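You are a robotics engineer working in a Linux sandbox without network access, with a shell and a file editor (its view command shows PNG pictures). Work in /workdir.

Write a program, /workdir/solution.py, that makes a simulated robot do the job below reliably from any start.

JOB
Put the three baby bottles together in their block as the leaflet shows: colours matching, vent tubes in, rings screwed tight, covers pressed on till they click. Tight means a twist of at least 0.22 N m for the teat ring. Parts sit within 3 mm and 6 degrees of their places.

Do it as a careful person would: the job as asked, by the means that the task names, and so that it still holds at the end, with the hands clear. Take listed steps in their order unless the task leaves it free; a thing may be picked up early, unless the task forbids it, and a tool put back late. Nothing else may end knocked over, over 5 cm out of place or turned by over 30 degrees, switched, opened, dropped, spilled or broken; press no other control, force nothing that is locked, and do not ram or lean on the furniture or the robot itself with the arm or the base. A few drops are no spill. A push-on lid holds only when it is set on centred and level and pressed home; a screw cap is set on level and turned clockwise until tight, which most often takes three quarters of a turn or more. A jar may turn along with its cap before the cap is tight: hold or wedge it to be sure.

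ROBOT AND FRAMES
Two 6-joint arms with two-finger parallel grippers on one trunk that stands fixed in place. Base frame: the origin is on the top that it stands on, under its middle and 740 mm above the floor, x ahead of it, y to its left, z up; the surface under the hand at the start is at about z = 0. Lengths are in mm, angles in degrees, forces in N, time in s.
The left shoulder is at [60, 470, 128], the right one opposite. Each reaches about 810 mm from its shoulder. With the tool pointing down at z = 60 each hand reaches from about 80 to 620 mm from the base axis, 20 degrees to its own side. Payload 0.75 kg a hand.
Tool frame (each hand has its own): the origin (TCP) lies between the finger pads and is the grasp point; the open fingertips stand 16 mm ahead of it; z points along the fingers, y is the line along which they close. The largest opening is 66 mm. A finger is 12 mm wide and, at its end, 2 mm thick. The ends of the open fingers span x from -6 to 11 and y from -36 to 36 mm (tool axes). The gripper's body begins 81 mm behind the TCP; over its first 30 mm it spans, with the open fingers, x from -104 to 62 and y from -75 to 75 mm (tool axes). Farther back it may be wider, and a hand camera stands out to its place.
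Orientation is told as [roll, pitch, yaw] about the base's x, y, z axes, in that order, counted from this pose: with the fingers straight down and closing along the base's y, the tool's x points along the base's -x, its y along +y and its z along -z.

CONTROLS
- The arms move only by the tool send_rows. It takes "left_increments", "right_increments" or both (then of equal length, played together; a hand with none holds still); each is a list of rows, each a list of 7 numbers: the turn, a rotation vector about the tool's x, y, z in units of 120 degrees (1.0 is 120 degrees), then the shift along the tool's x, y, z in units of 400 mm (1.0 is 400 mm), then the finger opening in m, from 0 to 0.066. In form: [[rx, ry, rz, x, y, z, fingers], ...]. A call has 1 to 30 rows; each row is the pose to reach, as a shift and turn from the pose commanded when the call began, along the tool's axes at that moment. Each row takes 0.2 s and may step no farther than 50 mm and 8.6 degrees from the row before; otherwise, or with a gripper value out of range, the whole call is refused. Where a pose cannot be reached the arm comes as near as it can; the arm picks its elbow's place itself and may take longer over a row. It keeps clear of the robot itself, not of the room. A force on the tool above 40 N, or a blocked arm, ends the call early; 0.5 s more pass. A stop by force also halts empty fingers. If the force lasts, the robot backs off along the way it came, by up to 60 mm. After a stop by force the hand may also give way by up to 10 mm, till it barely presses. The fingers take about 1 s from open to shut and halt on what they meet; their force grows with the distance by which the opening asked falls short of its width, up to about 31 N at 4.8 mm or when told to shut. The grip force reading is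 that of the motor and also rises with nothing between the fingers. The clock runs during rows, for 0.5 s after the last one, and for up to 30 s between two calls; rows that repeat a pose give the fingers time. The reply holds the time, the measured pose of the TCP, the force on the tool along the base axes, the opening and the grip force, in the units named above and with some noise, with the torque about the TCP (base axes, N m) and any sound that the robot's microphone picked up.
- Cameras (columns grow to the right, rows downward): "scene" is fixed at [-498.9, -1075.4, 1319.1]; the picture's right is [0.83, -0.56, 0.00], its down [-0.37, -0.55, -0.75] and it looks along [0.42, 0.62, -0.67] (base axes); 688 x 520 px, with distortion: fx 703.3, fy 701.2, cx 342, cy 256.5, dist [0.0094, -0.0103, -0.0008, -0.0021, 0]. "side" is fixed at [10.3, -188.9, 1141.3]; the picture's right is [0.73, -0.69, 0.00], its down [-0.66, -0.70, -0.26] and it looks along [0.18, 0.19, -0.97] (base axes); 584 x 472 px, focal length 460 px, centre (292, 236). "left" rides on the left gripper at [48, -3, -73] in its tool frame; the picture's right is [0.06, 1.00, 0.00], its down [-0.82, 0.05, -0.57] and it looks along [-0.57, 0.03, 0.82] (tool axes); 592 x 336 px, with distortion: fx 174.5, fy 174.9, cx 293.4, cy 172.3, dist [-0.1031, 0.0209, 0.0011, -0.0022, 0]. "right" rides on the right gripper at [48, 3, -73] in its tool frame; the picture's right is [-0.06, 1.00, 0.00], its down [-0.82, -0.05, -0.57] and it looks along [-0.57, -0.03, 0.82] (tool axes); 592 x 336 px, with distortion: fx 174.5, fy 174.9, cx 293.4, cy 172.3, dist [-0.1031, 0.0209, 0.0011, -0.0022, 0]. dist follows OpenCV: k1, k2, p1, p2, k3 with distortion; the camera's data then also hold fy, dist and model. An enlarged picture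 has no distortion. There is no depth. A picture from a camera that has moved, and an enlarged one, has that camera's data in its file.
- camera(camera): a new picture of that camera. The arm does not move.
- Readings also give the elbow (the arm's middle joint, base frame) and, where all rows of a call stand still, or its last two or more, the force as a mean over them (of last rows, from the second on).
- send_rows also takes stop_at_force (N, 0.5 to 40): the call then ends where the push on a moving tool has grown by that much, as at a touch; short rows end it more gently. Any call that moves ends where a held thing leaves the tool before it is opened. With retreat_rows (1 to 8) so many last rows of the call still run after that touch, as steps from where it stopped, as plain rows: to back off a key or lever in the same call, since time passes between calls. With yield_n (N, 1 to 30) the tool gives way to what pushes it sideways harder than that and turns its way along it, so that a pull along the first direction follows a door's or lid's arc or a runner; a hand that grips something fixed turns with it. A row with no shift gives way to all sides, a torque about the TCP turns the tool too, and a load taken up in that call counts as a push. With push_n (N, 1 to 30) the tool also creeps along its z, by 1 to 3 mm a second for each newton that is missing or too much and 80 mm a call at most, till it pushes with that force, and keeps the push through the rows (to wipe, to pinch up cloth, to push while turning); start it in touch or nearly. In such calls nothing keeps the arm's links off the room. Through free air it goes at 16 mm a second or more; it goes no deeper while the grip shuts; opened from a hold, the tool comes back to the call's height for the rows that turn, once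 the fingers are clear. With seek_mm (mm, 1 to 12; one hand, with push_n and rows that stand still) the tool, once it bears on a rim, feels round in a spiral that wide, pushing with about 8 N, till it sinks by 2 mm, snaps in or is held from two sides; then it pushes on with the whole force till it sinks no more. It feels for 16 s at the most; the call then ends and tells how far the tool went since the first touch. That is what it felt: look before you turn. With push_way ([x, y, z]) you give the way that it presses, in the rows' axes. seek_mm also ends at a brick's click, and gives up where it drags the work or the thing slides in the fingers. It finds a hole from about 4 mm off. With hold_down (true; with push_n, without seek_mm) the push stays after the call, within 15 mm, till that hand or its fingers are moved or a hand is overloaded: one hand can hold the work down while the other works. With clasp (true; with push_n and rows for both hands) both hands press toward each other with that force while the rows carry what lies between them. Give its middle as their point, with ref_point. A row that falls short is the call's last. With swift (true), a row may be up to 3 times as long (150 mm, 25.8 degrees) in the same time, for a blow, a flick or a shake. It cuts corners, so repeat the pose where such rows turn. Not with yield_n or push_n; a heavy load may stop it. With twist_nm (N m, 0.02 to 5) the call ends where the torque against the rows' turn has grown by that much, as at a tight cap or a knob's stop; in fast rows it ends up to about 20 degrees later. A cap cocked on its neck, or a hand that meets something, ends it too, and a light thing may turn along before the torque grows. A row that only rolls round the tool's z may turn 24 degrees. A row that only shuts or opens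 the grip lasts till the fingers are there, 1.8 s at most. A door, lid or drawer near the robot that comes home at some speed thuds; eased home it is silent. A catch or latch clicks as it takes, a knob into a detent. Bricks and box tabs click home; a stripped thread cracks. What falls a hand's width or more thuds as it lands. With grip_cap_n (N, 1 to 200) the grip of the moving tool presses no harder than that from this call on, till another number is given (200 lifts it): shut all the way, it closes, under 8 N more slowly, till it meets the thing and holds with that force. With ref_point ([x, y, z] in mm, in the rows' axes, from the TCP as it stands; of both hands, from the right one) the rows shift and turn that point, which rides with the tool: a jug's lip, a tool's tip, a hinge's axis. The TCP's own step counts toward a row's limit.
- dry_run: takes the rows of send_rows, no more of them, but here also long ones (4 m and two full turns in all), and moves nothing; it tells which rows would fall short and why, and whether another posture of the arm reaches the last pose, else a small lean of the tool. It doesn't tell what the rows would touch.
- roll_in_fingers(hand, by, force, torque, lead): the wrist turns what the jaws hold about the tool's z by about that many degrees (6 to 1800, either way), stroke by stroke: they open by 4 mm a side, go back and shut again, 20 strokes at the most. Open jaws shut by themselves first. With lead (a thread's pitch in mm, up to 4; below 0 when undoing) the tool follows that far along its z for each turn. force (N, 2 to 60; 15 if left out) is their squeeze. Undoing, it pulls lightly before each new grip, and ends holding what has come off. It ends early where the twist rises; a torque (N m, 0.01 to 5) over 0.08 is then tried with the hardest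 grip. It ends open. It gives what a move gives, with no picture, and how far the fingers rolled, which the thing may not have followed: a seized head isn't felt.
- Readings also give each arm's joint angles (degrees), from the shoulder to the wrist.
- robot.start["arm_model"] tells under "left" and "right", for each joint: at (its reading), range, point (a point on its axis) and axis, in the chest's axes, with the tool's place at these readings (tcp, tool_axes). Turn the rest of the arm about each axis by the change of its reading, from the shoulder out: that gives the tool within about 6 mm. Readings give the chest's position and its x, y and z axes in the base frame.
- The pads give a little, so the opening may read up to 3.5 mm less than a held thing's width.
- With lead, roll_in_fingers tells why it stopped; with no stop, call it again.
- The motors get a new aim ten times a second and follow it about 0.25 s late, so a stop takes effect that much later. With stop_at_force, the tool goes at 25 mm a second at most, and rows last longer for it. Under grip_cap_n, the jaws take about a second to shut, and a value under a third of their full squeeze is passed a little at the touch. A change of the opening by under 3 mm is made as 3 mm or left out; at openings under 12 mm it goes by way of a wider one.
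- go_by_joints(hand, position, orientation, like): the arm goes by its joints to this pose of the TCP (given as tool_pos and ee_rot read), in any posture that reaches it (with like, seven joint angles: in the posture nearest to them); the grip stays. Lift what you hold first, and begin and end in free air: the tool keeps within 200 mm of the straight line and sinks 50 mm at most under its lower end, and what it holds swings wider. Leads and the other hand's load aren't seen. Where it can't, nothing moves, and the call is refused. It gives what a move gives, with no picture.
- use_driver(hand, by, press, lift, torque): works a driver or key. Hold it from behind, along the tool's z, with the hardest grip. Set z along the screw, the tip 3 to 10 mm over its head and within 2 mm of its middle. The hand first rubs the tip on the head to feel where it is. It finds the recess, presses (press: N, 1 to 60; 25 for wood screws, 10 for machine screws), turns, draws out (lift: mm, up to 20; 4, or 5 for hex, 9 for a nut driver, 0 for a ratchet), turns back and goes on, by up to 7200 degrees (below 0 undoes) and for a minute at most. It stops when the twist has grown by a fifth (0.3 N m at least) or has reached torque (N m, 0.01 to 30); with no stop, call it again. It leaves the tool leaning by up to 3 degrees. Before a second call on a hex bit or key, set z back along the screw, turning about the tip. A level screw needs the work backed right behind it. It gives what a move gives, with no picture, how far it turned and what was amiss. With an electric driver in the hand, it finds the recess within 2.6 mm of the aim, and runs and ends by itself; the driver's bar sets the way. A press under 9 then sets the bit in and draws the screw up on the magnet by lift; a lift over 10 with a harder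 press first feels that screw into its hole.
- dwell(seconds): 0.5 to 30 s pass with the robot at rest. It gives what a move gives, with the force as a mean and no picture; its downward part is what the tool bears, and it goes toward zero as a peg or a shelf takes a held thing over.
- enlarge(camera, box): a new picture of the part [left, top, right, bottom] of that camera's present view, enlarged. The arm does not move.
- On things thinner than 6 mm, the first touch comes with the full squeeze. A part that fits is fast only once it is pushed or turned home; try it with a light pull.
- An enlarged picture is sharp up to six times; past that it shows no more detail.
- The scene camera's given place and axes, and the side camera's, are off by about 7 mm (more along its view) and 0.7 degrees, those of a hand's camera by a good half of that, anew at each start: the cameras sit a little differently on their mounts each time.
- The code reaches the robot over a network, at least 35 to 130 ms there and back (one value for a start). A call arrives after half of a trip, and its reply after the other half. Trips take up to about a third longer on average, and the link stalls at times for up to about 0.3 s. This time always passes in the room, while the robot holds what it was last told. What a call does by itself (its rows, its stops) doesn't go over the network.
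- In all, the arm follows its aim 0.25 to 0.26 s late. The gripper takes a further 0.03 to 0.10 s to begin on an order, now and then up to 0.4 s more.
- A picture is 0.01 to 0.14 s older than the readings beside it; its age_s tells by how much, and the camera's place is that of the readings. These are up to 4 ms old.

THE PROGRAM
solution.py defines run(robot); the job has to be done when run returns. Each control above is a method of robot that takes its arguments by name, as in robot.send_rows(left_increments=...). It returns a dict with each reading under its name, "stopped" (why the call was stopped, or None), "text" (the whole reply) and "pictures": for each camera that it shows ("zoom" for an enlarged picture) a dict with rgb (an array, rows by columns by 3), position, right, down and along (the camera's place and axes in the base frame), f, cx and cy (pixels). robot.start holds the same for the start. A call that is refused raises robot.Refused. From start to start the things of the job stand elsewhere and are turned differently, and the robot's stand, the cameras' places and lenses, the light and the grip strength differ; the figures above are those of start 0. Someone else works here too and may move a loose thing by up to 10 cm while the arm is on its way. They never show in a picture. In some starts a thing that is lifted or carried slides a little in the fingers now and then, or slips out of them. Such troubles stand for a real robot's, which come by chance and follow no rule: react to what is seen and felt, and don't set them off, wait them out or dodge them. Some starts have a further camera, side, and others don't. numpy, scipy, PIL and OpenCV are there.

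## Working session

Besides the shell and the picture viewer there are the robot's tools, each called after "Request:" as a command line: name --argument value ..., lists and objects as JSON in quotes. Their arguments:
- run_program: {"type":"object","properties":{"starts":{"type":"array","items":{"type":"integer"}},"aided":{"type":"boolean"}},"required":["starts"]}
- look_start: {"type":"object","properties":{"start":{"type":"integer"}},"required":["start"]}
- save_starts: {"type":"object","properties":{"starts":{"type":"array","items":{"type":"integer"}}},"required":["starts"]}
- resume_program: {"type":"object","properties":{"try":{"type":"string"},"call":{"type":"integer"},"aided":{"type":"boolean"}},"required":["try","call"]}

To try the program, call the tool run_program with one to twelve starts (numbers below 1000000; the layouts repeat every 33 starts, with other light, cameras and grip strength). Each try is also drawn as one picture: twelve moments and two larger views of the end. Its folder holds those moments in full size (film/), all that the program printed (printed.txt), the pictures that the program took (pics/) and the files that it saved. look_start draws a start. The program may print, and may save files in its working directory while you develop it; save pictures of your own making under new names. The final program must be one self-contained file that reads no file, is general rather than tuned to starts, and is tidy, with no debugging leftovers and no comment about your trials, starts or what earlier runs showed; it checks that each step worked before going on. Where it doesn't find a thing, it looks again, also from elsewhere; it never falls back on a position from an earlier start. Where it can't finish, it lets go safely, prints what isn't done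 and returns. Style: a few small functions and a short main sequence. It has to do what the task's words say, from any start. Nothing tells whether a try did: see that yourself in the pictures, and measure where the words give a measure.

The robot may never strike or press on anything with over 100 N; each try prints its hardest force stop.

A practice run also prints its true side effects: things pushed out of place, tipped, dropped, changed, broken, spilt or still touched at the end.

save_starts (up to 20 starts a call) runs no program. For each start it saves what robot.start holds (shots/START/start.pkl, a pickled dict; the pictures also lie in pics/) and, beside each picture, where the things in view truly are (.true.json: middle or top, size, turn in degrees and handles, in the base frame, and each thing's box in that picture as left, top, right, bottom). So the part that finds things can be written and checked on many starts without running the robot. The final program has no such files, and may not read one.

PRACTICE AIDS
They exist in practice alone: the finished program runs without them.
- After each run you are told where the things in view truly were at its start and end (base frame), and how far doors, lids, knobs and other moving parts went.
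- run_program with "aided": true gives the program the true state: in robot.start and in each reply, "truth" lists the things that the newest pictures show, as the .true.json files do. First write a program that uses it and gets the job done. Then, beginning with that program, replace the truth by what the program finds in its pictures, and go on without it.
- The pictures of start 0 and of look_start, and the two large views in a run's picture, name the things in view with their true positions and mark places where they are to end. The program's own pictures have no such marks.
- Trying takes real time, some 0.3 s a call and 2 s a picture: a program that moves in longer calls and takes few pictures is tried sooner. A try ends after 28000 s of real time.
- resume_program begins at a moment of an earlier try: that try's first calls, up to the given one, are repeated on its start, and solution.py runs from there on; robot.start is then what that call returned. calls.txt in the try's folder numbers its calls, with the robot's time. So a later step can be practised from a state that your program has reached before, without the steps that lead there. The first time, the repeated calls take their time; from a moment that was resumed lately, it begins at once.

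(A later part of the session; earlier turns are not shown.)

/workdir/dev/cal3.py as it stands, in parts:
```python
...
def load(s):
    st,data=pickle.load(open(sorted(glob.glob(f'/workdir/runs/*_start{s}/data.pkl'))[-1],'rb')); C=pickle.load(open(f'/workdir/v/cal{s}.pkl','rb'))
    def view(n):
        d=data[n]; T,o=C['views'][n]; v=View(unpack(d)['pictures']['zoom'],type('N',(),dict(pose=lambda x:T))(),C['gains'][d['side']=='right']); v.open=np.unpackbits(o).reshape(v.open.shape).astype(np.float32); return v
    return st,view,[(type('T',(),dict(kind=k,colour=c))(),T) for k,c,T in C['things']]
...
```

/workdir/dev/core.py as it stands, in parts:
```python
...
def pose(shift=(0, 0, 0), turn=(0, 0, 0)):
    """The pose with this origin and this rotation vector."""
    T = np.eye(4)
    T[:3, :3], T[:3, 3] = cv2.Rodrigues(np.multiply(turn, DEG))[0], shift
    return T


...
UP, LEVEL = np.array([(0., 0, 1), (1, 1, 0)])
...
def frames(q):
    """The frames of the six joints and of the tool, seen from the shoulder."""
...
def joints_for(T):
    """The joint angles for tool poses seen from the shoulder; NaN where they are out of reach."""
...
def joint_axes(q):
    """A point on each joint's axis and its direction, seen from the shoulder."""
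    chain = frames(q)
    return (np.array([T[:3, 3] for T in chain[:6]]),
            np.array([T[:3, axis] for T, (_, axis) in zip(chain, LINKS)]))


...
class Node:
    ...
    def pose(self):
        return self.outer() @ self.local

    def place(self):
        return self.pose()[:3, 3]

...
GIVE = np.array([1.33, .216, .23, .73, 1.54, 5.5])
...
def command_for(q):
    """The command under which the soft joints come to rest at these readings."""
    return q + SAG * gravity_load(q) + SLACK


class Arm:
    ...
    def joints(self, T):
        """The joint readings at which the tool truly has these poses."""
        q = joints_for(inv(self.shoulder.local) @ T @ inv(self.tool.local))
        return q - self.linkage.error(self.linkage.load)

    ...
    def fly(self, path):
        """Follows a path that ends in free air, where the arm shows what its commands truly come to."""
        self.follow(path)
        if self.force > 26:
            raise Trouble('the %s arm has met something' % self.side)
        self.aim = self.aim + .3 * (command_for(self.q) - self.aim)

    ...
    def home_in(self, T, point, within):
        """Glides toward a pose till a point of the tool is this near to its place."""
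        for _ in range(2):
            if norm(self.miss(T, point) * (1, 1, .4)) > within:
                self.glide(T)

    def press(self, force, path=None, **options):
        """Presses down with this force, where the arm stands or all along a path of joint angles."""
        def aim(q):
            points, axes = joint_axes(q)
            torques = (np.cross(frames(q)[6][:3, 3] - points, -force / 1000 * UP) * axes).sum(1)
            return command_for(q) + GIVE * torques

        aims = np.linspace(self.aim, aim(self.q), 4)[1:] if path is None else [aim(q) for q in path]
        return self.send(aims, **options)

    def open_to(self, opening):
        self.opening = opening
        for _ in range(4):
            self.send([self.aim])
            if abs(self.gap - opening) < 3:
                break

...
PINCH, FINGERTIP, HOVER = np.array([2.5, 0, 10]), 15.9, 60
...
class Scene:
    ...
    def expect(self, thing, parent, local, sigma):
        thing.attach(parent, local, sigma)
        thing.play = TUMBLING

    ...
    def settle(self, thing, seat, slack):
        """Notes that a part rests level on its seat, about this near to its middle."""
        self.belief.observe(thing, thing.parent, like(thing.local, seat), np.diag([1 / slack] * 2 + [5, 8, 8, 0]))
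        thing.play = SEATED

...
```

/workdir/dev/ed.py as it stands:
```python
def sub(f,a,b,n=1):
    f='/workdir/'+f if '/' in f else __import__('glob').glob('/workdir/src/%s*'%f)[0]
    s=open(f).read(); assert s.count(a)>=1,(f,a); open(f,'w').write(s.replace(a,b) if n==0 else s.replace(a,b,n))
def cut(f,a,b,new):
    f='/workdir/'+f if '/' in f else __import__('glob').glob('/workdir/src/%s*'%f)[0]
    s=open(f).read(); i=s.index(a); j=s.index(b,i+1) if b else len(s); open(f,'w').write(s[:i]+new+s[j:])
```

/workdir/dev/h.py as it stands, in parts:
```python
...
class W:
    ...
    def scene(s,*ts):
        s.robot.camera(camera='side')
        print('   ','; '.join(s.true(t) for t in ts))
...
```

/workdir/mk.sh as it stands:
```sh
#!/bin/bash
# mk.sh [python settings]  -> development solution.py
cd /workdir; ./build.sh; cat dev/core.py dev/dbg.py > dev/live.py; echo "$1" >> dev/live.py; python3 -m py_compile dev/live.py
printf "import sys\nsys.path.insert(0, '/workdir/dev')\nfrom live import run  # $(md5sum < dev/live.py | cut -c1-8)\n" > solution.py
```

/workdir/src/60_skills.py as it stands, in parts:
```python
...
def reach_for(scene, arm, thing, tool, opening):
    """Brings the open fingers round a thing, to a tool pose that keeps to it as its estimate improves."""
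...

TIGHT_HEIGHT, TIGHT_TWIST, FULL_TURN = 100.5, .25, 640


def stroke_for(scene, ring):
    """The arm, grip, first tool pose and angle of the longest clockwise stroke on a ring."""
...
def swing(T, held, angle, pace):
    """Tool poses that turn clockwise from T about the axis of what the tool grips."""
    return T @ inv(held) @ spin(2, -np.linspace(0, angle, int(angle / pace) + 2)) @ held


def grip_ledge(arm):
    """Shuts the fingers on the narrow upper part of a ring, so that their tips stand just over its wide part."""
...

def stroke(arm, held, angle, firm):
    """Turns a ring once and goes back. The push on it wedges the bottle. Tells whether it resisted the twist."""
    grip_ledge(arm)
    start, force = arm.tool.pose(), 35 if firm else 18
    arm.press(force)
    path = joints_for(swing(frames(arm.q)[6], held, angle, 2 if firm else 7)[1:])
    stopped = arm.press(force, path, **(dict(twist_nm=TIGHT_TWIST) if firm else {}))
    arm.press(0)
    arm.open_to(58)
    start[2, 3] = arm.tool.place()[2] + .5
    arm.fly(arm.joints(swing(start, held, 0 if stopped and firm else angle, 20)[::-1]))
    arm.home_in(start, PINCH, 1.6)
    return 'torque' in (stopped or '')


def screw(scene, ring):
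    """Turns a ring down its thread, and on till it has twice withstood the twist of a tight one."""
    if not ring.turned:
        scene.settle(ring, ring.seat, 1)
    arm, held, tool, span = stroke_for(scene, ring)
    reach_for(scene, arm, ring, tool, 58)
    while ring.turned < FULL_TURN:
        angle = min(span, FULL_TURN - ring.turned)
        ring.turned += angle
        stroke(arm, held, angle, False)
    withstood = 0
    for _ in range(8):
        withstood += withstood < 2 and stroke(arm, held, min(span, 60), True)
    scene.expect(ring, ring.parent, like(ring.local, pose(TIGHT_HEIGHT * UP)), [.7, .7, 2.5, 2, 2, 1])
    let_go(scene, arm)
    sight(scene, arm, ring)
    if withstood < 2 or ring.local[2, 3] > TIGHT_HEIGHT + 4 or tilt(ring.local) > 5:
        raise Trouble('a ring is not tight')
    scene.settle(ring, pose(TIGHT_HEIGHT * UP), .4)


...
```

```bash
cd /workdir/dev; python3 - <<'E'
from ed import *
sub('30','''    def press(self, force, path=None, **options):
        """Presses down with this force, where the arm stands or all along a path of joint angles."""
        def aim(q):
            points, axes = joint_axes(q)
            torques = (np.cross(frames(q)[6][:3, 3] - points, -force / 1000 * UP) * axes).sum(1)
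            return command_for(q) + GIVE * torques
''','''    def press(self, force, path=None, aside=0, **options):
        """Presses down, and aside along the jaws, where the arm stands or all along a path of joint angles."""
        def aim(q):
            (points, axes), tool = joint_axes(q), frames(q)[6]
            torques = (np.cross(tool[:3, 3] - points, aside * tool[:3, 1] - force * UP) * axes).sum(1)
            return command_for(q) + GIVE * torques / 1000
''')
sub('60','''TIGHT_HEIGHT, TIGHT_TWIST, FULL_TURN = 100.5, .25, 640
''','''TIGHT_HEIGHT, FULL_TURN = 100.5, 640
# The strokes that tighten a ring: the twist (N m) that ends each, and the push aside (N) that wedges the bottle.
# The twist starts well above the 0.22 N m of a tight ring, and comes down as long as the bottle turns along.
FIRM_STROKES = [(.4, 0), (.4, 8), (.4, -8), (.33, 8), (.33, -8), (.26, 8), (.26, -8), (.26, 0), (.26, 8), (.26, -8)]
''')
cut('60','def stroke(arm, held, angle, firm):','    scene.expect(ring, ring.parent,','''def stroke(arm, held, angle, twist=None, aside=0):
    """Turns a ring once, pushing its bottle into the pocket, and goes back. Tells whether it resisted the twist."""
    grip_ledge(arm)
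    start, (force, pace) = arm.tool.pose(), (35, 2) if twist else (18, 7)
    arm.press(force)
    path = joints_for(swing(frames(arm.q)[6], held, angle, pace))
    if aside:
        arm.press(force, path[[0, 0]], aside)
    stopped = arm.press(force, path[1:], aside, **(dict(twist_nm=twist) if twist else {}))
    arm.press(0)
    arm.open_to(58)
    start[2, 3] = arm.tool.place()[2] + .5
    arm.fly(arm.joints(swing(start, held, 0 if stopped and twist else angle, 20)[::-1]))
    arm.home_in(start, PINCH, 1.6)
    return 'torque' in (stopped or '')


def screw(scene, ring):
    """Turns a ring down its thread, and on till it has twice withstood more than the twist of a tight one."""
    if not ring.turned:
        scene.settle(ring, ring.seat, 1)
    arm, held, tool, span = stroke_for(scene, ring)
    reach_for(scene, arm, ring, tool, 58)
    while ring.turned < FULL_TURN:
        angle = min(span, FULL_TURN - ring.turned)
        ring.turned += angle
        stroke(arm, held, angle)
    withstood = 0
    for twist, aside in FIRM_STROKES:
        withstood += withstood < 2 and stroke(arm, held, 36, twist, aside)
''')
E
cd ..; grep -n "def cut" -A8 dev/ed.py; sed -n '/^def stroke(/,/^def click_on/p' src/60_skills.py; ./mk.sh "CAP=1000"; python3 dev/lint.py
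```

```text
4:def cut(f,a,b,new):
5-    f='/workdir/'+f if '/' in f else __import__('glob').glob('/workdir/src/%s*'%f)[0]
6-    s=open(f).read(); i=s.index(a); j=s.index(b,i+1) if b else len(s); open(f,'w').write(s[:i]+new+s[j:])
def stroke(arm, held, angle, twist=None, aside=0):
    """Turns a ring once, pushing its bottle into the pocket, and goes back. Tells whether it resisted the twist."""
    grip_ledge(arm)
    start, (force, pace) = arm.tool.pose(), (35, 2) if twist else (18, 7)
    arm.press(force)
    path = joints_for(swing(frames(arm.q)[6], held, angle, pace))
    if aside:
        arm.press(force, path[[0, 0]], aside)
    stopped = arm.press(force, path[1:], aside, **(dict(twist_nm=twist) if twist else {}))
    arm.press(0)
    arm.open_to(58)
    start[2, 3] = arm.tool.place()[2] + .5
    arm.fly(arm.joints(swing(start, held, 0 if stopped and twist else angle, 20)[::-1]))
    arm.home_in(start, PINCH, 1.6)
    return 'torque' in (stopped or '')


def screw(scene, ring):
    """Turns a ring down its thread, and on till it has twice withstood more than the twist of a tight one."""
    if not ring.turned:
        scene.settle(ring, ring.seat, 1)
    arm, held, tool, span = stroke_for(scene, ring)
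    reach_for(scene, arm, ring, tool, 58)
    while ring.turned < FULL_TURN:
        angle = min(span, FULL_TURN - ring.turned)
        ring.turned += angle
        stroke(arm, held, angle)
    withstood = 0
    for twist, aside in FIRM_STROKES:
        withstood += withstood < 2 and stroke(arm, held, 36, twist, aside)
    scene.expect(ring, ring.parent, like(ring.local, pose(TIGHT_HEIGHT * UP)), [.7, .7, 2.5, 2, 2, 1])
    let_go(scene, arm)
    sight(scene, arm, ring)
    if withstood < 2 or ring.local[2, 3] > TIGHT_HEIGHT + 4 or tilt(ring.local) > 5:
        raise Trouble('a ring is not tight')
    scene.settle(ring, pose(TIGHT_HEIGHT * UP), .4)


def click_on(scene, cover):
long route 26
unused def run
long scan 26
long follow 27
unused local read_marks votes
unused local read_marks votes
unused name votes 1195
unused name votes 1200
undefined set()
long lines [] lines 1731
```

Request:
run_program --starts '[47,48,50,51,52,53]' --aided true

```text
start 47: the program ran to its end; ended at 1196 s after 532 calls; force stops 0; side effects: none; picture: runs/044_start47/film.png
truly, at the start (base frame, mm): bottle block middle [199.0, 137.0, 15.0], turned -14.0 degrees; vented bottle middle [258.0, 354.0, 56.0], turned -62.0 degrees; vent tube middle [190.0, 504.0, 43.0], turned -15.0 degrees; vented bottle middle [124.0, 278.0, 56.0], turned -88.0 degrees; vent tube middle [367.0, 358.0, 43.0], turned -66.0 degrees; vented bottle middle [298.0, 521.0, 56.0], turned 140.0 degrees; vent tube middle [393.0, 129.0, 12.0], turned 27.0 degrees; teat ring middle [262.0, -316.0, 27.0], turned -7.0 degrees; teat cover middle [223.0, -161.0, 25.0], turned 11.0 degrees; teat ring middle [267.0, -66.0, 27.0], turned -24.0 degrees; teat cover middle [446.0, -387.0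, 25.0], turned 163.0 degrees; teat ring middle [397.0, -101.0, 27.0], turned -147.0 degrees; teat cover middle [437.0, -300.0, 25.0], turned -115.0 degrees; tube stand middle [422.0, 424.0, 42.0], turned -92.0 degrees; bottle leaflet middle [561.0, 55.0, 133.0], turned -89.0 degrees
truly, at the end (base frame, mm): bottle block middle [199.0, 137.0, 15.0], turned -14.0 degrees; vented bottle middle [108.0, 160.0, 64.0], turned 102.0 degrees; vent tube middle [107.0, 160.0, 92.0], turned 105.0 degrees; vented bottle middle [200.0, 137.0, 64.0], turned 85.0 degrees; vent tube middle [291.0, 116.0, 92.0], turned 61.0 degrees; vented bottle middle [291.0, 115.0, 64.0], turned -115.0 degrees; vent tube middle [200.0, 136.0, 92.0], turned 74.0 degrees; teat ring middle [108.0, 160.0, 135.0], turned -173.0 degrees; teat cover middle [108.0, 160.0, 145.0], turned 1.0 degrees; teat ring middle [200.0, 137.0, 135.0], turned -44.0 degrees; teat cover middle [200.0, 137.0, 145.0], turned -57.0 degrees; teat ring middle [291.0, 115.0, 135.0], turned -162.0 degrees; teat cover middle [291.0, 115.0, 145.0], turned -23.0 degrees; tube stand middle [422.0, 424.0, 42.0], turned -92.0 degrees
calls 532 clock 1196 real 1817 steps 12 troubles 0

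start 48: the program ran to its end; ended at 1269 s after 566 calls; force stops 1, the hardest at 40 N; side effects: none; picture: runs/044_start48/film.png
truly, at the start (base frame, mm): bottle block middle [233.0, 91.0, 15.0], turned 91.0 degrees; vented bottle middle [192.0, 324.0, 56.0], turned 158.0 degrees; vent tube middle [305.0, 489.0, 43.0], turned 22.0 degrees; vented bottle middle [191.0, 600.0, 56.0], turned -140.0 degrees; vent tube middle [340.0, 601.0, 43.0], turned -133.0 degrees; vented bottle middle [406.0, 78.0, 56.0], turned 59.0 degrees; vent tube middle [247.0, 416.0, 12.0], turned -165.0 degrees; teat ring middle [133.0, -144.0, 27.0], turned 122.0 degrees; teat cover middle [385.0, -14.0, 25.0], turned 115.0 degrees; teat ring middle [357.0, -162.0, 27.0], turned 111.0 degrees; teat cover middle [376.0, -331.0, 25.0], turned 179.0 degrees; teat ring middle [329.0, -252.0, 27.0], turned 18.0 degrees; teat cover middle [111.0, -300.0, 25.0], turned 21.0 degrees; tube stand middle [405.0, 430.0, 42.0], turned -90.0 degrees; milk filters box middle [725.0, -740.0, 80.0], turned -83.0 degrees
truly, at the end (base frame, mm): bottle block middle [233.0, 91.0, 15.0], turned 91.0 degrees; vented bottle middle [233.0, -4.0, 64.0], turned -50.0 degrees; vent tube middle [232.0, 184.0, 92.0], turned 159.0 degrees; vented bottle middle [232.0, 90.0, 64.0], turned -57.0 degrees; vented bottle middle [232.0, 185.0, 64.0], turned -107.0 degrees; vent tube middle [233.0, -5.0, 92.0], turned -99.0 degrees; teat ring middle [233.0, -4.0, 135.0], turned 90.0 degrees; teat cover middle [232.0, 185.0, 145.0], turned 115.0 degrees; teat ring middle [232.0, 90.0, 135.0], turned 130.0 degrees; teat cover middle [232.0, 90.0, 145.0], turned -160.0 degrees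; teat ring middle [232.0, 185.0, 135.0], turned -170.0 degrees; teat cover middle [233.0, -4.0, 145.0], turned 19.0 degrees; tube stand middle [405.0, 430.0, 42.0], turned -90.0 degrees
calls 566 clock 1269 real 1920 steps 12 troubles 1 #486 a cover is not where it was

start 50: the program ran to its end; ended at 1226 s after 534 calls; force stops 0; side effects: none; picture: runs/044_start50/film.png
truly, at the start (base frame, mm): bottle block middle [270.0, 20.0, 15.0], turned -90.0 degrees; vented bottle middle [120.0, 156.0, 56.0], turned 49.0 degrees; vent tube middle [385.0, 493.0, 43.0], turned 165.0 degrees; vented bottle middle [60.0, 254.0, 56.0], turned 111.0 degrees; vent tube middle [272.0, 414.0, 43.0], turned -27.0 degrees; vented bottle middle [382.0, 93.0, 56.0], turned 98.0 degrees; vent tube middle [248.0, 298.0, 43.0], turned -54.0 degrees; teat ring middle [321.0, -196.0, 27.0], turned 44.0 degrees; teat cover middle [393.0, -47.0, 25.0], turned 71.0 degrees; teat ring middle [343.0, -341.0, 27.0], turned 146.0 degrees; teat cover middle [547.0, -272.0, 25.0], turned -58.0 degrees; teat ring middle [109.0, 3.0, 27.0], turned -68.0 degrees; teat cover middle [87.0, -280.0, 25.0], turned 178.0 degrees; tube stand middle [334.0, 324.0, 42.0], turned -88.0 degrees; bottle leaflet middle [566.0, 78.0, 133.0], turned -88.0 degrees
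truly, at the end (base frame, mm): bottle block middle [270.0, 20.0, 15.0], turned -90.0 degrees; vented bottle middle [271.0, 116.0, 64.0], turned -66.0 degrees; vent tube middle [269.0, 21.0, 92.0], turned -94.0 degrees; vented bottle middle [270.0, 21.0, 64.0], turned -43.0 degrees; vented bottle middle [269.0, -74.0, 64.0], turned -70.0 degrees; vent tube middle [269.0, -73.0, 92.0], turned 127.0 degrees; teat ring middle [271.0, 116.0, 135.0], turned 17.0 degrees; teat cover middle [271.0, 116.0, 145.0], turned 75.0 degrees; teat ring middle [270.0, 21.0, 135.0], turned 176.0 degrees; teat cover middle [269.0, -74.0, 145.0], turned -79.0 degrees; teat ring middle [269.0, -74.0, 135.0], turned -63.0 degrees; teat cover middle [270.0, 21.0, 145.0], turned 161.0 degrees; tube stand middle [334.0, 324.0, 42.0], turned -88.0 degrees
calls 534 clock 1226 real 1822 steps 12 troubles 0

start 51: the program ran to its end; ended at 1870 s after 873 calls; force stops 2, the hardest at 40 N; side effects: none; picture: runs/044_start51/film.png
truly, at the start (base frame, mm): bottle block middle [270.0, 120.0, 15.0], turned -90.0 degrees; vented bottle middle [243.0, 596.0, 56.0], turned 150.0 degrees; vent tube middle [309.0, 469.0, 43.0], turned 119.0 degrees; vented bottle middle [118.0, 144.0, 56.0], turned -98.0 degrees; vent tube middle [410.0, 160.0, 43.0], turned -20.0 degrees; vented bottle middle [405.0, 242.0, 56.0], turned 40.0 degrees; vent tube middle [192.0, 347.0, 12.0], turned -87.0 degrees; teat ring middle [341.0, -107.0, 27.0], turned 117.0 degrees; teat cover middle [481.0, -201.0, 25.0], turned -8.0 degrees; teat ring middle [307.0, -253.0, 27.0], turned -40.0 degrees; teat cover middle [371.0, 56.0, 25.0], turned -159.0 degrees; teat ring middle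 [217.0, -298.0, 27.0], turned -139.0 degrees; teat cover middle [541.0, -314.0, 25.0], turned -146.0 degrees; bottle leaflet middle [585.0, 162.0, 133.0], turned -84.0 degrees; tube stand middle [405.0, 430.0, 42.0], turned -90.0 degrees
truly, at the end (base frame, mm): bottle block middle [268.0, 121.0, 15.0], turned -90.0 degrees; vented bottle middle [268.0, 217.0, 64.0], turned -101.0 degrees; vent tube middle [270.0, 26.0, 92.0], turned -122.0 degrees; vented bottle middle [267.0, 121.0, 64.0], turned -151.0 degrees; vent tube middle [268.0, 122.0, 92.0], turned -105.0 degrees; vented bottle middle [269.0, 27.0, 64.0], turned -176.0 degrees; vent tube middle [268.0, 216.0, 92.0], turned 177.0 degrees; teat ring middle [268.0, 217.0, 135.0], turned 171.0 degrees; teat cover middle [269.0, 27.0, 145.0], turned 25.0 degrees; teat ring middle [267.0, 121.0, 135.0], turned -8.0 degrees; teat cover middle [268.0, 217.0, 145.0], turned -162.0 degrees; teat ring middle [269.0, 27.0, 135.0], turned -139.0 degrees; teat cover middle [267.0, 121.0, 145.0], turned -60.0 degrees; tube stand middle [405.0, 430.0, 42.0], turned -90.0 degrees
calls 872 clock 1870 real 3355 steps 12 troubles 9 #295 a ring does not go onto its seat; #364 a move was refused: row 1 steps farther than a row can; nothing moved; #423 a ring has tipped in the fingers; #559 a ring does not go onto its seat; #615 a ring does not go onto its seat; #620 a ring has turned in the fingers; #643 a ring is not where it w

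start 52: the program ran to its end; ended at 1217 s after 544 calls; force stops 0; side effects: none; picture: runs/044_start52/film.png
truly, at the start (base frame, mm): bottle block middle [255.0, -54.0, 15.0], turned -114.0 degrees; vented bottle middle [90.0, 323.0, 56.0], turned -27.0 degrees; vent tube middle [253.0, 341.0, 43.0], turned 13.0 degrees; vented bottle middle [95.0, 104.0, 56.0], turned 115.0 degrees; vent tube middle [419.0, 124.0, 43.0], turned -165.0 degrees; vented bottle middle [219.0, 177.0, 56.0], turned 62.0 degrees; vent tube middle [386.0, 261.0, 12.0], turned -49.0 degrees; teat ring middle [324.0, -319.0, 27.0], turned -128.0 degrees; teat cover middle [423.0, -346.0, 25.0], turned -155.0 degrees; teat ring middle [274.0, -404.0, 27.0], turned -167.0 degrees; teat cover middle [429.0, -189.0, 25.0], turned 14.0 degrees; teat ring middle [413.0, 1.0, 27.0], turned -41.0 degrees; teat cover middle [80.0, -284.0, 25.0], turned 38.0 degrees; bottle leaflet middle [583.0, 73.0, 133.0], turned -87.0 degrees; tube stand middle [365.0, 399.0, 42.0], turned -109.0 degrees
truly, at the end (base frame, mm): bottle block middle [254.0, -54.0, 15.0], turned -114.0 degrees; vented bottle middle [294.0, 33.0, 64.0], turned -127.0 degrees; vent tube middle [252.0, -54.0, 92.0], turned 171.0 degrees; vented bottle middle [253.0, -54.0, 64.0], turned -38.0 degrees; vent tube middle [293.0, 34.0, 92.0], turned 51.0 degrees; vented bottle middle [215.0, -140.0, 64.0], turned -77.0 degrees; vent tube middle [214.0, -140.0, 92.0], turned 38.0 degrees; teat ring middle [294.0, 33.0, 135.0], turned -62.0 degrees; teat cover middle [294.0, 33.0, 145.0], turned -107.0 degrees; teat ring middle [253.0, -54.0, 135.0], turned -128.0 degrees; teat cover middle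 [215.0, -140.0, 145.0], turned 43.0 degrees; teat ring middle [215.0, -140.0, 135.0], turned -10.0 degrees; teat cover middle [253.0, -54.0, 145.0], turned 11.0 degrees; tube stand middle [365.0, 399.0, 42.0], turned -109.0 degrees
calls 544 clock 1216 real 1831 steps 12 troubles 2 #123 a bottle has tipped in the fingers; #206 a ring is not where it was

start 53: the program ran to its end; ended at 1298 s after 589 calls; force stops 1, the hardest at 41 N; side effects: none; picture: runs/044_start53/film.png
truly, at the start (base frame, mm): bottle block middle [268.0, -71.0, 15.0], turned -91.0 degrees; vented bottle middle [114.0, 305.0, 56.0], turned 59.0 degrees; vent tube middle [193.0, 183.0, 43.0], turned 68.0 degrees; vented bottle middle [399.0, -171.0, 56.0], turned -159.0 degrees; vent tube middle [367.0, 29.0, 43.0], turned -61.0 degrees; vented bottle middle [520.0, 267.0, 56.0], turned 97.0 degrees; vent tube middle [437.0, 141.0, 12.0], turned -125.0 degrees; teat ring middle [159.0, -222.0, 27.0], turned -91.0 degrees; teat cover middle [155.0, -116.0, 25.0], turned -136.0 degrees; teat ring middle [260.0, -351.0, 27.0], turned -5.0 degrees; teat cover middle [338.0, -600.0, 25.0], turned -47.0 degrees; teat ring middle [455.0, -430.0, 27.0], turned -48.0 degrees; teat cover middle [368.0, -319.0, 25.0], turned -35.0 degrees; tube stand middle [359.0, 260.0, 42.0], turned -61.0 degrees; spare teats box middle [725.0, 420.0, 75.0], turned -83.0 degrees; bottle leaflet middle [590.0, -80.0, 133.0], turned -100.0 degrees
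truly, at the end (base frame, mm): bottle block middle [268.0, -71.0, 15.0], turned -91.0 degrees; vented bottle middle [271.0, 24.0, 64.0], turned -129.0 degrees; vent tube middle [268.0, -71.0, 92.0], turned -88.0 degrees; vented bottle middle [269.0, -70.0, 64.0], turned 80.0 degrees; vent tube middle [270.0, 24.0, 92.0], turned 81.0 degrees; vented bottle middle [264.0, -165.0, 64.0], turned -143.0 degrees; vent tube middle [264.0, -165.0, 92.0], turned 40.0 degrees; teat ring middle [271.0, 24.0, 135.0], turned -133.0 degrees; teat cover middle [271.0, 24.0, 145.0], turned -144.0 degrees; teat ring middle [269.0, -70.0, 135.0], turned 55.0 degrees; teat cover middle [269.0, -70.0, 145.0], turned 40.0 degrees; teat ring middle [264.0, -165.0, 135.0], turned -14.0 degrees; teat cover middle [264.0, -165.0, 145.0], turned 1.0 degrees; tube stand middle [358.0, 261.0, 42.0], turned -61.0 degrees
calls 588 clock 1298 real 2023 steps 12 troubles 1 #432 a move was refused: row 1 steps farther than a row can; nothing moved
```

```bash
cd /workdir; cp dev/core.py keep/v2.py; R="044_start47 044_start48 044_start50 044_start51 044_start52 044_start53"; python3 - $R <<'E'
import pickle,sys,re,numpy as np
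for run in sys.argv[1:]:
    s,rec,ev=pickle.load(open('/workdir/runs/%s/rec.pkl'%run,'rb')); out=[]; last=0
    def near(r,p,nm): return min([u for u in r.get('truth') or [] if u['name']==nm],key=lambda u:np.hypot(*(np.array(u['centre'])-p)[:2]),default=dict(yaw=np.nan,tilt=0))
    yaws=lambda r,p:np.array([near(r,p,'teat ring')['yaw'],near(r,p,'vented bottle')['yaw']])
    for i,(nm,k,r) in enumerate(rec):
        if 'twist_nm' in k:
            side='left' if 'left_increments' in k else 'right'; p=np.array(r[side+'_tool_pos']); b=rec[i-1][2]
            d=(yaws(r,p)-yaws(b,p)+180)%360-180
            out.append('%s%.2f %s Tz%.2f>%.2f Fz%.0f +%.0f/%.0f t%d'%('\n  #%d '%(i+1) if i-last>25 else '',k['twist_nm'],'STOP' if 'torque' in (r['stopped'] or '') else 'force' if r['stopped'] else 'free',b[side+'_torque'][2],r[side+'_torque'][2],b[side+'_wrist_force'][2],d[1]-d[0],-d[1],near(r,p,'vented bottle')['tilt'])); last=i
    print(run,' | '.join(out))
E
grep -h "TROUBLE" runs/044_start51/log.txt runs/044_start53/log.txt | cut -c1-150
```

```text
044_start47 
  #228 0.40 free Tz-0.01>0.31 Fz28 +8/27 t1 | 0.40 free Tz0.04>0.28 Fz27 +1/31 t3 | 0.40 free Tz-0.31>0.47 Fz32 +2/27 t2 | 0.33 STOP Tz0.01>-0.11 Fz29 +0/6 t1 | 0.33 STOP Tz-0.26>-0.14 Fz36 +0/6 t1 | 
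  #315 0.40 free Tz-0.03>0.46 Fz28 +4/30 t1 | 0.40 STOP Tz-0.07>-0.13 Fz28 +1/5 t5 | 0.40 free Tz-0.17>0.57 Fz35 +5/15 t0 | 0.33 free Tz0.06>0.42 Fz30 +1/33 t1 | 0.33 STOP Tz-0.07>-0.13 Fz33 +0/8 t1 | 
  #407 0.40 free Tz-0.05>0.38 Fz26 +2/32 t0 | 0.40 STOP Tz0.03>-0.10 Fz29 +2/6 t1 | 0.40 STOP Tz-0.14>-0.12 Fz36 +0/7 t1
044_start48 
  #237 0.40 free Tz0.02>0.51 Fz28 +3/32 t0 | 0.40 free Tz0.09>0.38 Fz33 +6/30 t1 | 0.40 STOP Tz-0.09>-0.11 Fz24 +1/5 t1 | 0.33 free Tz0.17>0.39 Fz35 +1/34 t1 | 0.33 STOP Tz-0.05>-0.07 Fz35 +0/6 t1 | 
  #334 0.40 free Tz-0.02>0.50 Fz30 +3/32 t0 | 0.40 STOP Tz0.01>-0.06 Fz30 +1/5 t2 | 0.40 force Tz-0.23>-0.04 Fz34 +1/7 t1 | 0.33 STOP Tz0.07>-0.17 Fz32 +3/10 t1 | 
  #420 0.40 free Tz-0.02>0.34 Fz25 +6/27 t0 | 0.40 free Tz0.07>0.30 Fz28 +3/23 t1 | 0.40 STOP Tz-0.15>-0.11 Fz28 +1/19 t0 | 0.33 STOP Tz0.05>-0.14 Fz32 +0/3 t1
044_start50 
  #235 0.40 free Tz-0.06>0.39 Fz27 +3/31 t0 | 0.40 STOP Tz0.02>-0.10 Fz32 +1/4 t2 | 0.40 STOP Tz-0.11>-0.14 Fz30 +1/20 t1 | 
  #313 0.40 free Tz-0.09>0.31 Fz25 +2/31 t0 | 0.40 free Tz0.11>0.47 Fz28 +6/16 t1 | 0.40 STOP Tz-0.03>-0.10 Fz32 +0/4 t1 | 0.33 free Tz0.10>0.33 Fz27 +1/33 t1 | 0.33 STOP Tz0.01>-0.11 Fz28 +1/3 t1 | 
  #410 0.40 free Tz0.02>0.35 Fz26 +2/32 t0 | 0.40 STOP Tz0.04>-0.07 Fz30 +2/6 t1 | 0.40 STOP Tz-0.19>-0.10 Fz35 +1/7 t1
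044_start51 
  #341 0.40 free Tz0.05>0.40 Fz32 +4/31 t0 | 0.40 STOP Tz0.01>-0.09 Fz34 +5/5 t1 | 0.40 force Tz-0.08>-0.06 Fz33 +0/4 t1 | 0.40 free Tz0.02>0.38 Fz27 +2/33 t0 | 0.40 STOP Tz-0.09>-0.08 Fz24 +0/5 t1 | 0.40 STOP Tz-0.08>-0.09 Fz36 +1/6 t2 | 
  #463 0.40 free Tz-0.07>0.46 Fz25 +2/23 t0 | 0.40 STOP Tz-0.07>-0.10 Fz34 +5/24 t1 | 0.40 STOP Tz-0.15>-0.14 Fz38 +1/20 t1 | 
  #677 0.40 free Tz-0.06>0.18 Fz27 +34/-0 t0 | 0.40 free Tz-0.03>0.12 Fz29 +35/1 t1 | 0.40 free Tz0.05>0.19 Fz29 +37/-2 t0 | 0.33 free Tz-0.03>0.16 Fz28 +35/1 t1 | 0.33 free Tz-0.01>0.18 Fz30 +34/1 t1 | 0.26 free Tz0.01>0.13 Fz27 +37/-1 t1 | 0.26 free Tz-0.04>0.39 Fz31 +29/5 t1 | 0.26 STOP Tz-0.04>-0.16 Fz26 +0/24 t0 | 0.26 STOP Tz0.03>-0.11 Fz26 +0/5 t1
044_start52 
  #268 0.40 free Tz0.00>0.36 Fz30 +3/31 t0 | 0.40 STOP Tz0.02>-0.17 Fz29 +1/4 t2 | 0.40 STOP Tz-0.05>-0.09 Fz32 +6/27 t1 | 
  #347 0.40 free Tz-0.01>0.40 Fz27 +2/32 t1 | 0.40 STOP Tz-0.06>-0.17 Fz25 +0/1 t1 | 0.40 STOP Tz0.00>-0.09 Fz32 +2/14 t2 | 
  #422 0.40 free Tz-0.04>0.45 Fz30 +2/32 t0 | 0.40 STOP Tz-0.01>0.00 Fz31 +1/3 t0 | 0.40 STOP Tz-0.11>-0.13 Fz32 +6/13 t1
044_start53 
  #240 0.40 free Tz-0.07>0.46 Fz30 +7/27 t0 | 0.40 free Tz0.13>0.43 Fz32 +3/28 t3 | 0.40 free Tz-0.14>0.50 Fz32 +0/31 t0 | 0.33 STOP Tz0.07>-0.09 Fz22 +0/4 t1 | 0.33 STOP Tz-0.19>-0.07 Fz33 +1/5 t1 | 
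  #326 0.40 free Tz-0.02>0.37 Fz28 +1/32 t0 | 0.40 STOP Tz-0.01>-0.07 Fz29 +5/4 t2 | 0.40 force Tz-0.24>-0.13 Fz39 +0/1 t1 | 0.33 STOP Tz0.03>-0.08 Fz32 +0/5 t0 | 
  #427 0.40 free Tz-0.01>0.47 Fz26 +6/28 t0 | 0.40 free Tz-0.01>0.41 Fz26 +1/33 t0 | 0.40 free Tz0.15>0.54 Fz31 +2/17 t3 | 0.40 free Tz-0.17>0.40 Fz30 +0/30 t1 | 0.33 STOP Tz0.07>-0.08 Fz33 +0/3 t2 | 0.33 STOP Tz-0.21>-0.12 Fz35 +0/6 t1
#295 615s       !! TROUBLE a ring does not go onto its seat
#364 776s     !! TROUBLE a move was refused: row 1 steps farther than a row can; nothing moved
#423 893s       !! TROUBLE a ring has tipped in the fingers
#559 1212s       !! TROUBLE a ring does not go onto its seat
#615 1330s       !! TROUBLE a ring does not go onto its seat
#620 1338s       !! TROUBLE a ring has turned in the fingers
#643 1390s       !! TROUBLE a ring is not where it was
#812 1756s           !! TROUBLE a cover is not where it was
#823 1773s           !! TROUBLE a cover is not where it was
#432 980s     !! TROUBLE a move was refused: row 1 steps farther than a row can; nothing moved
```

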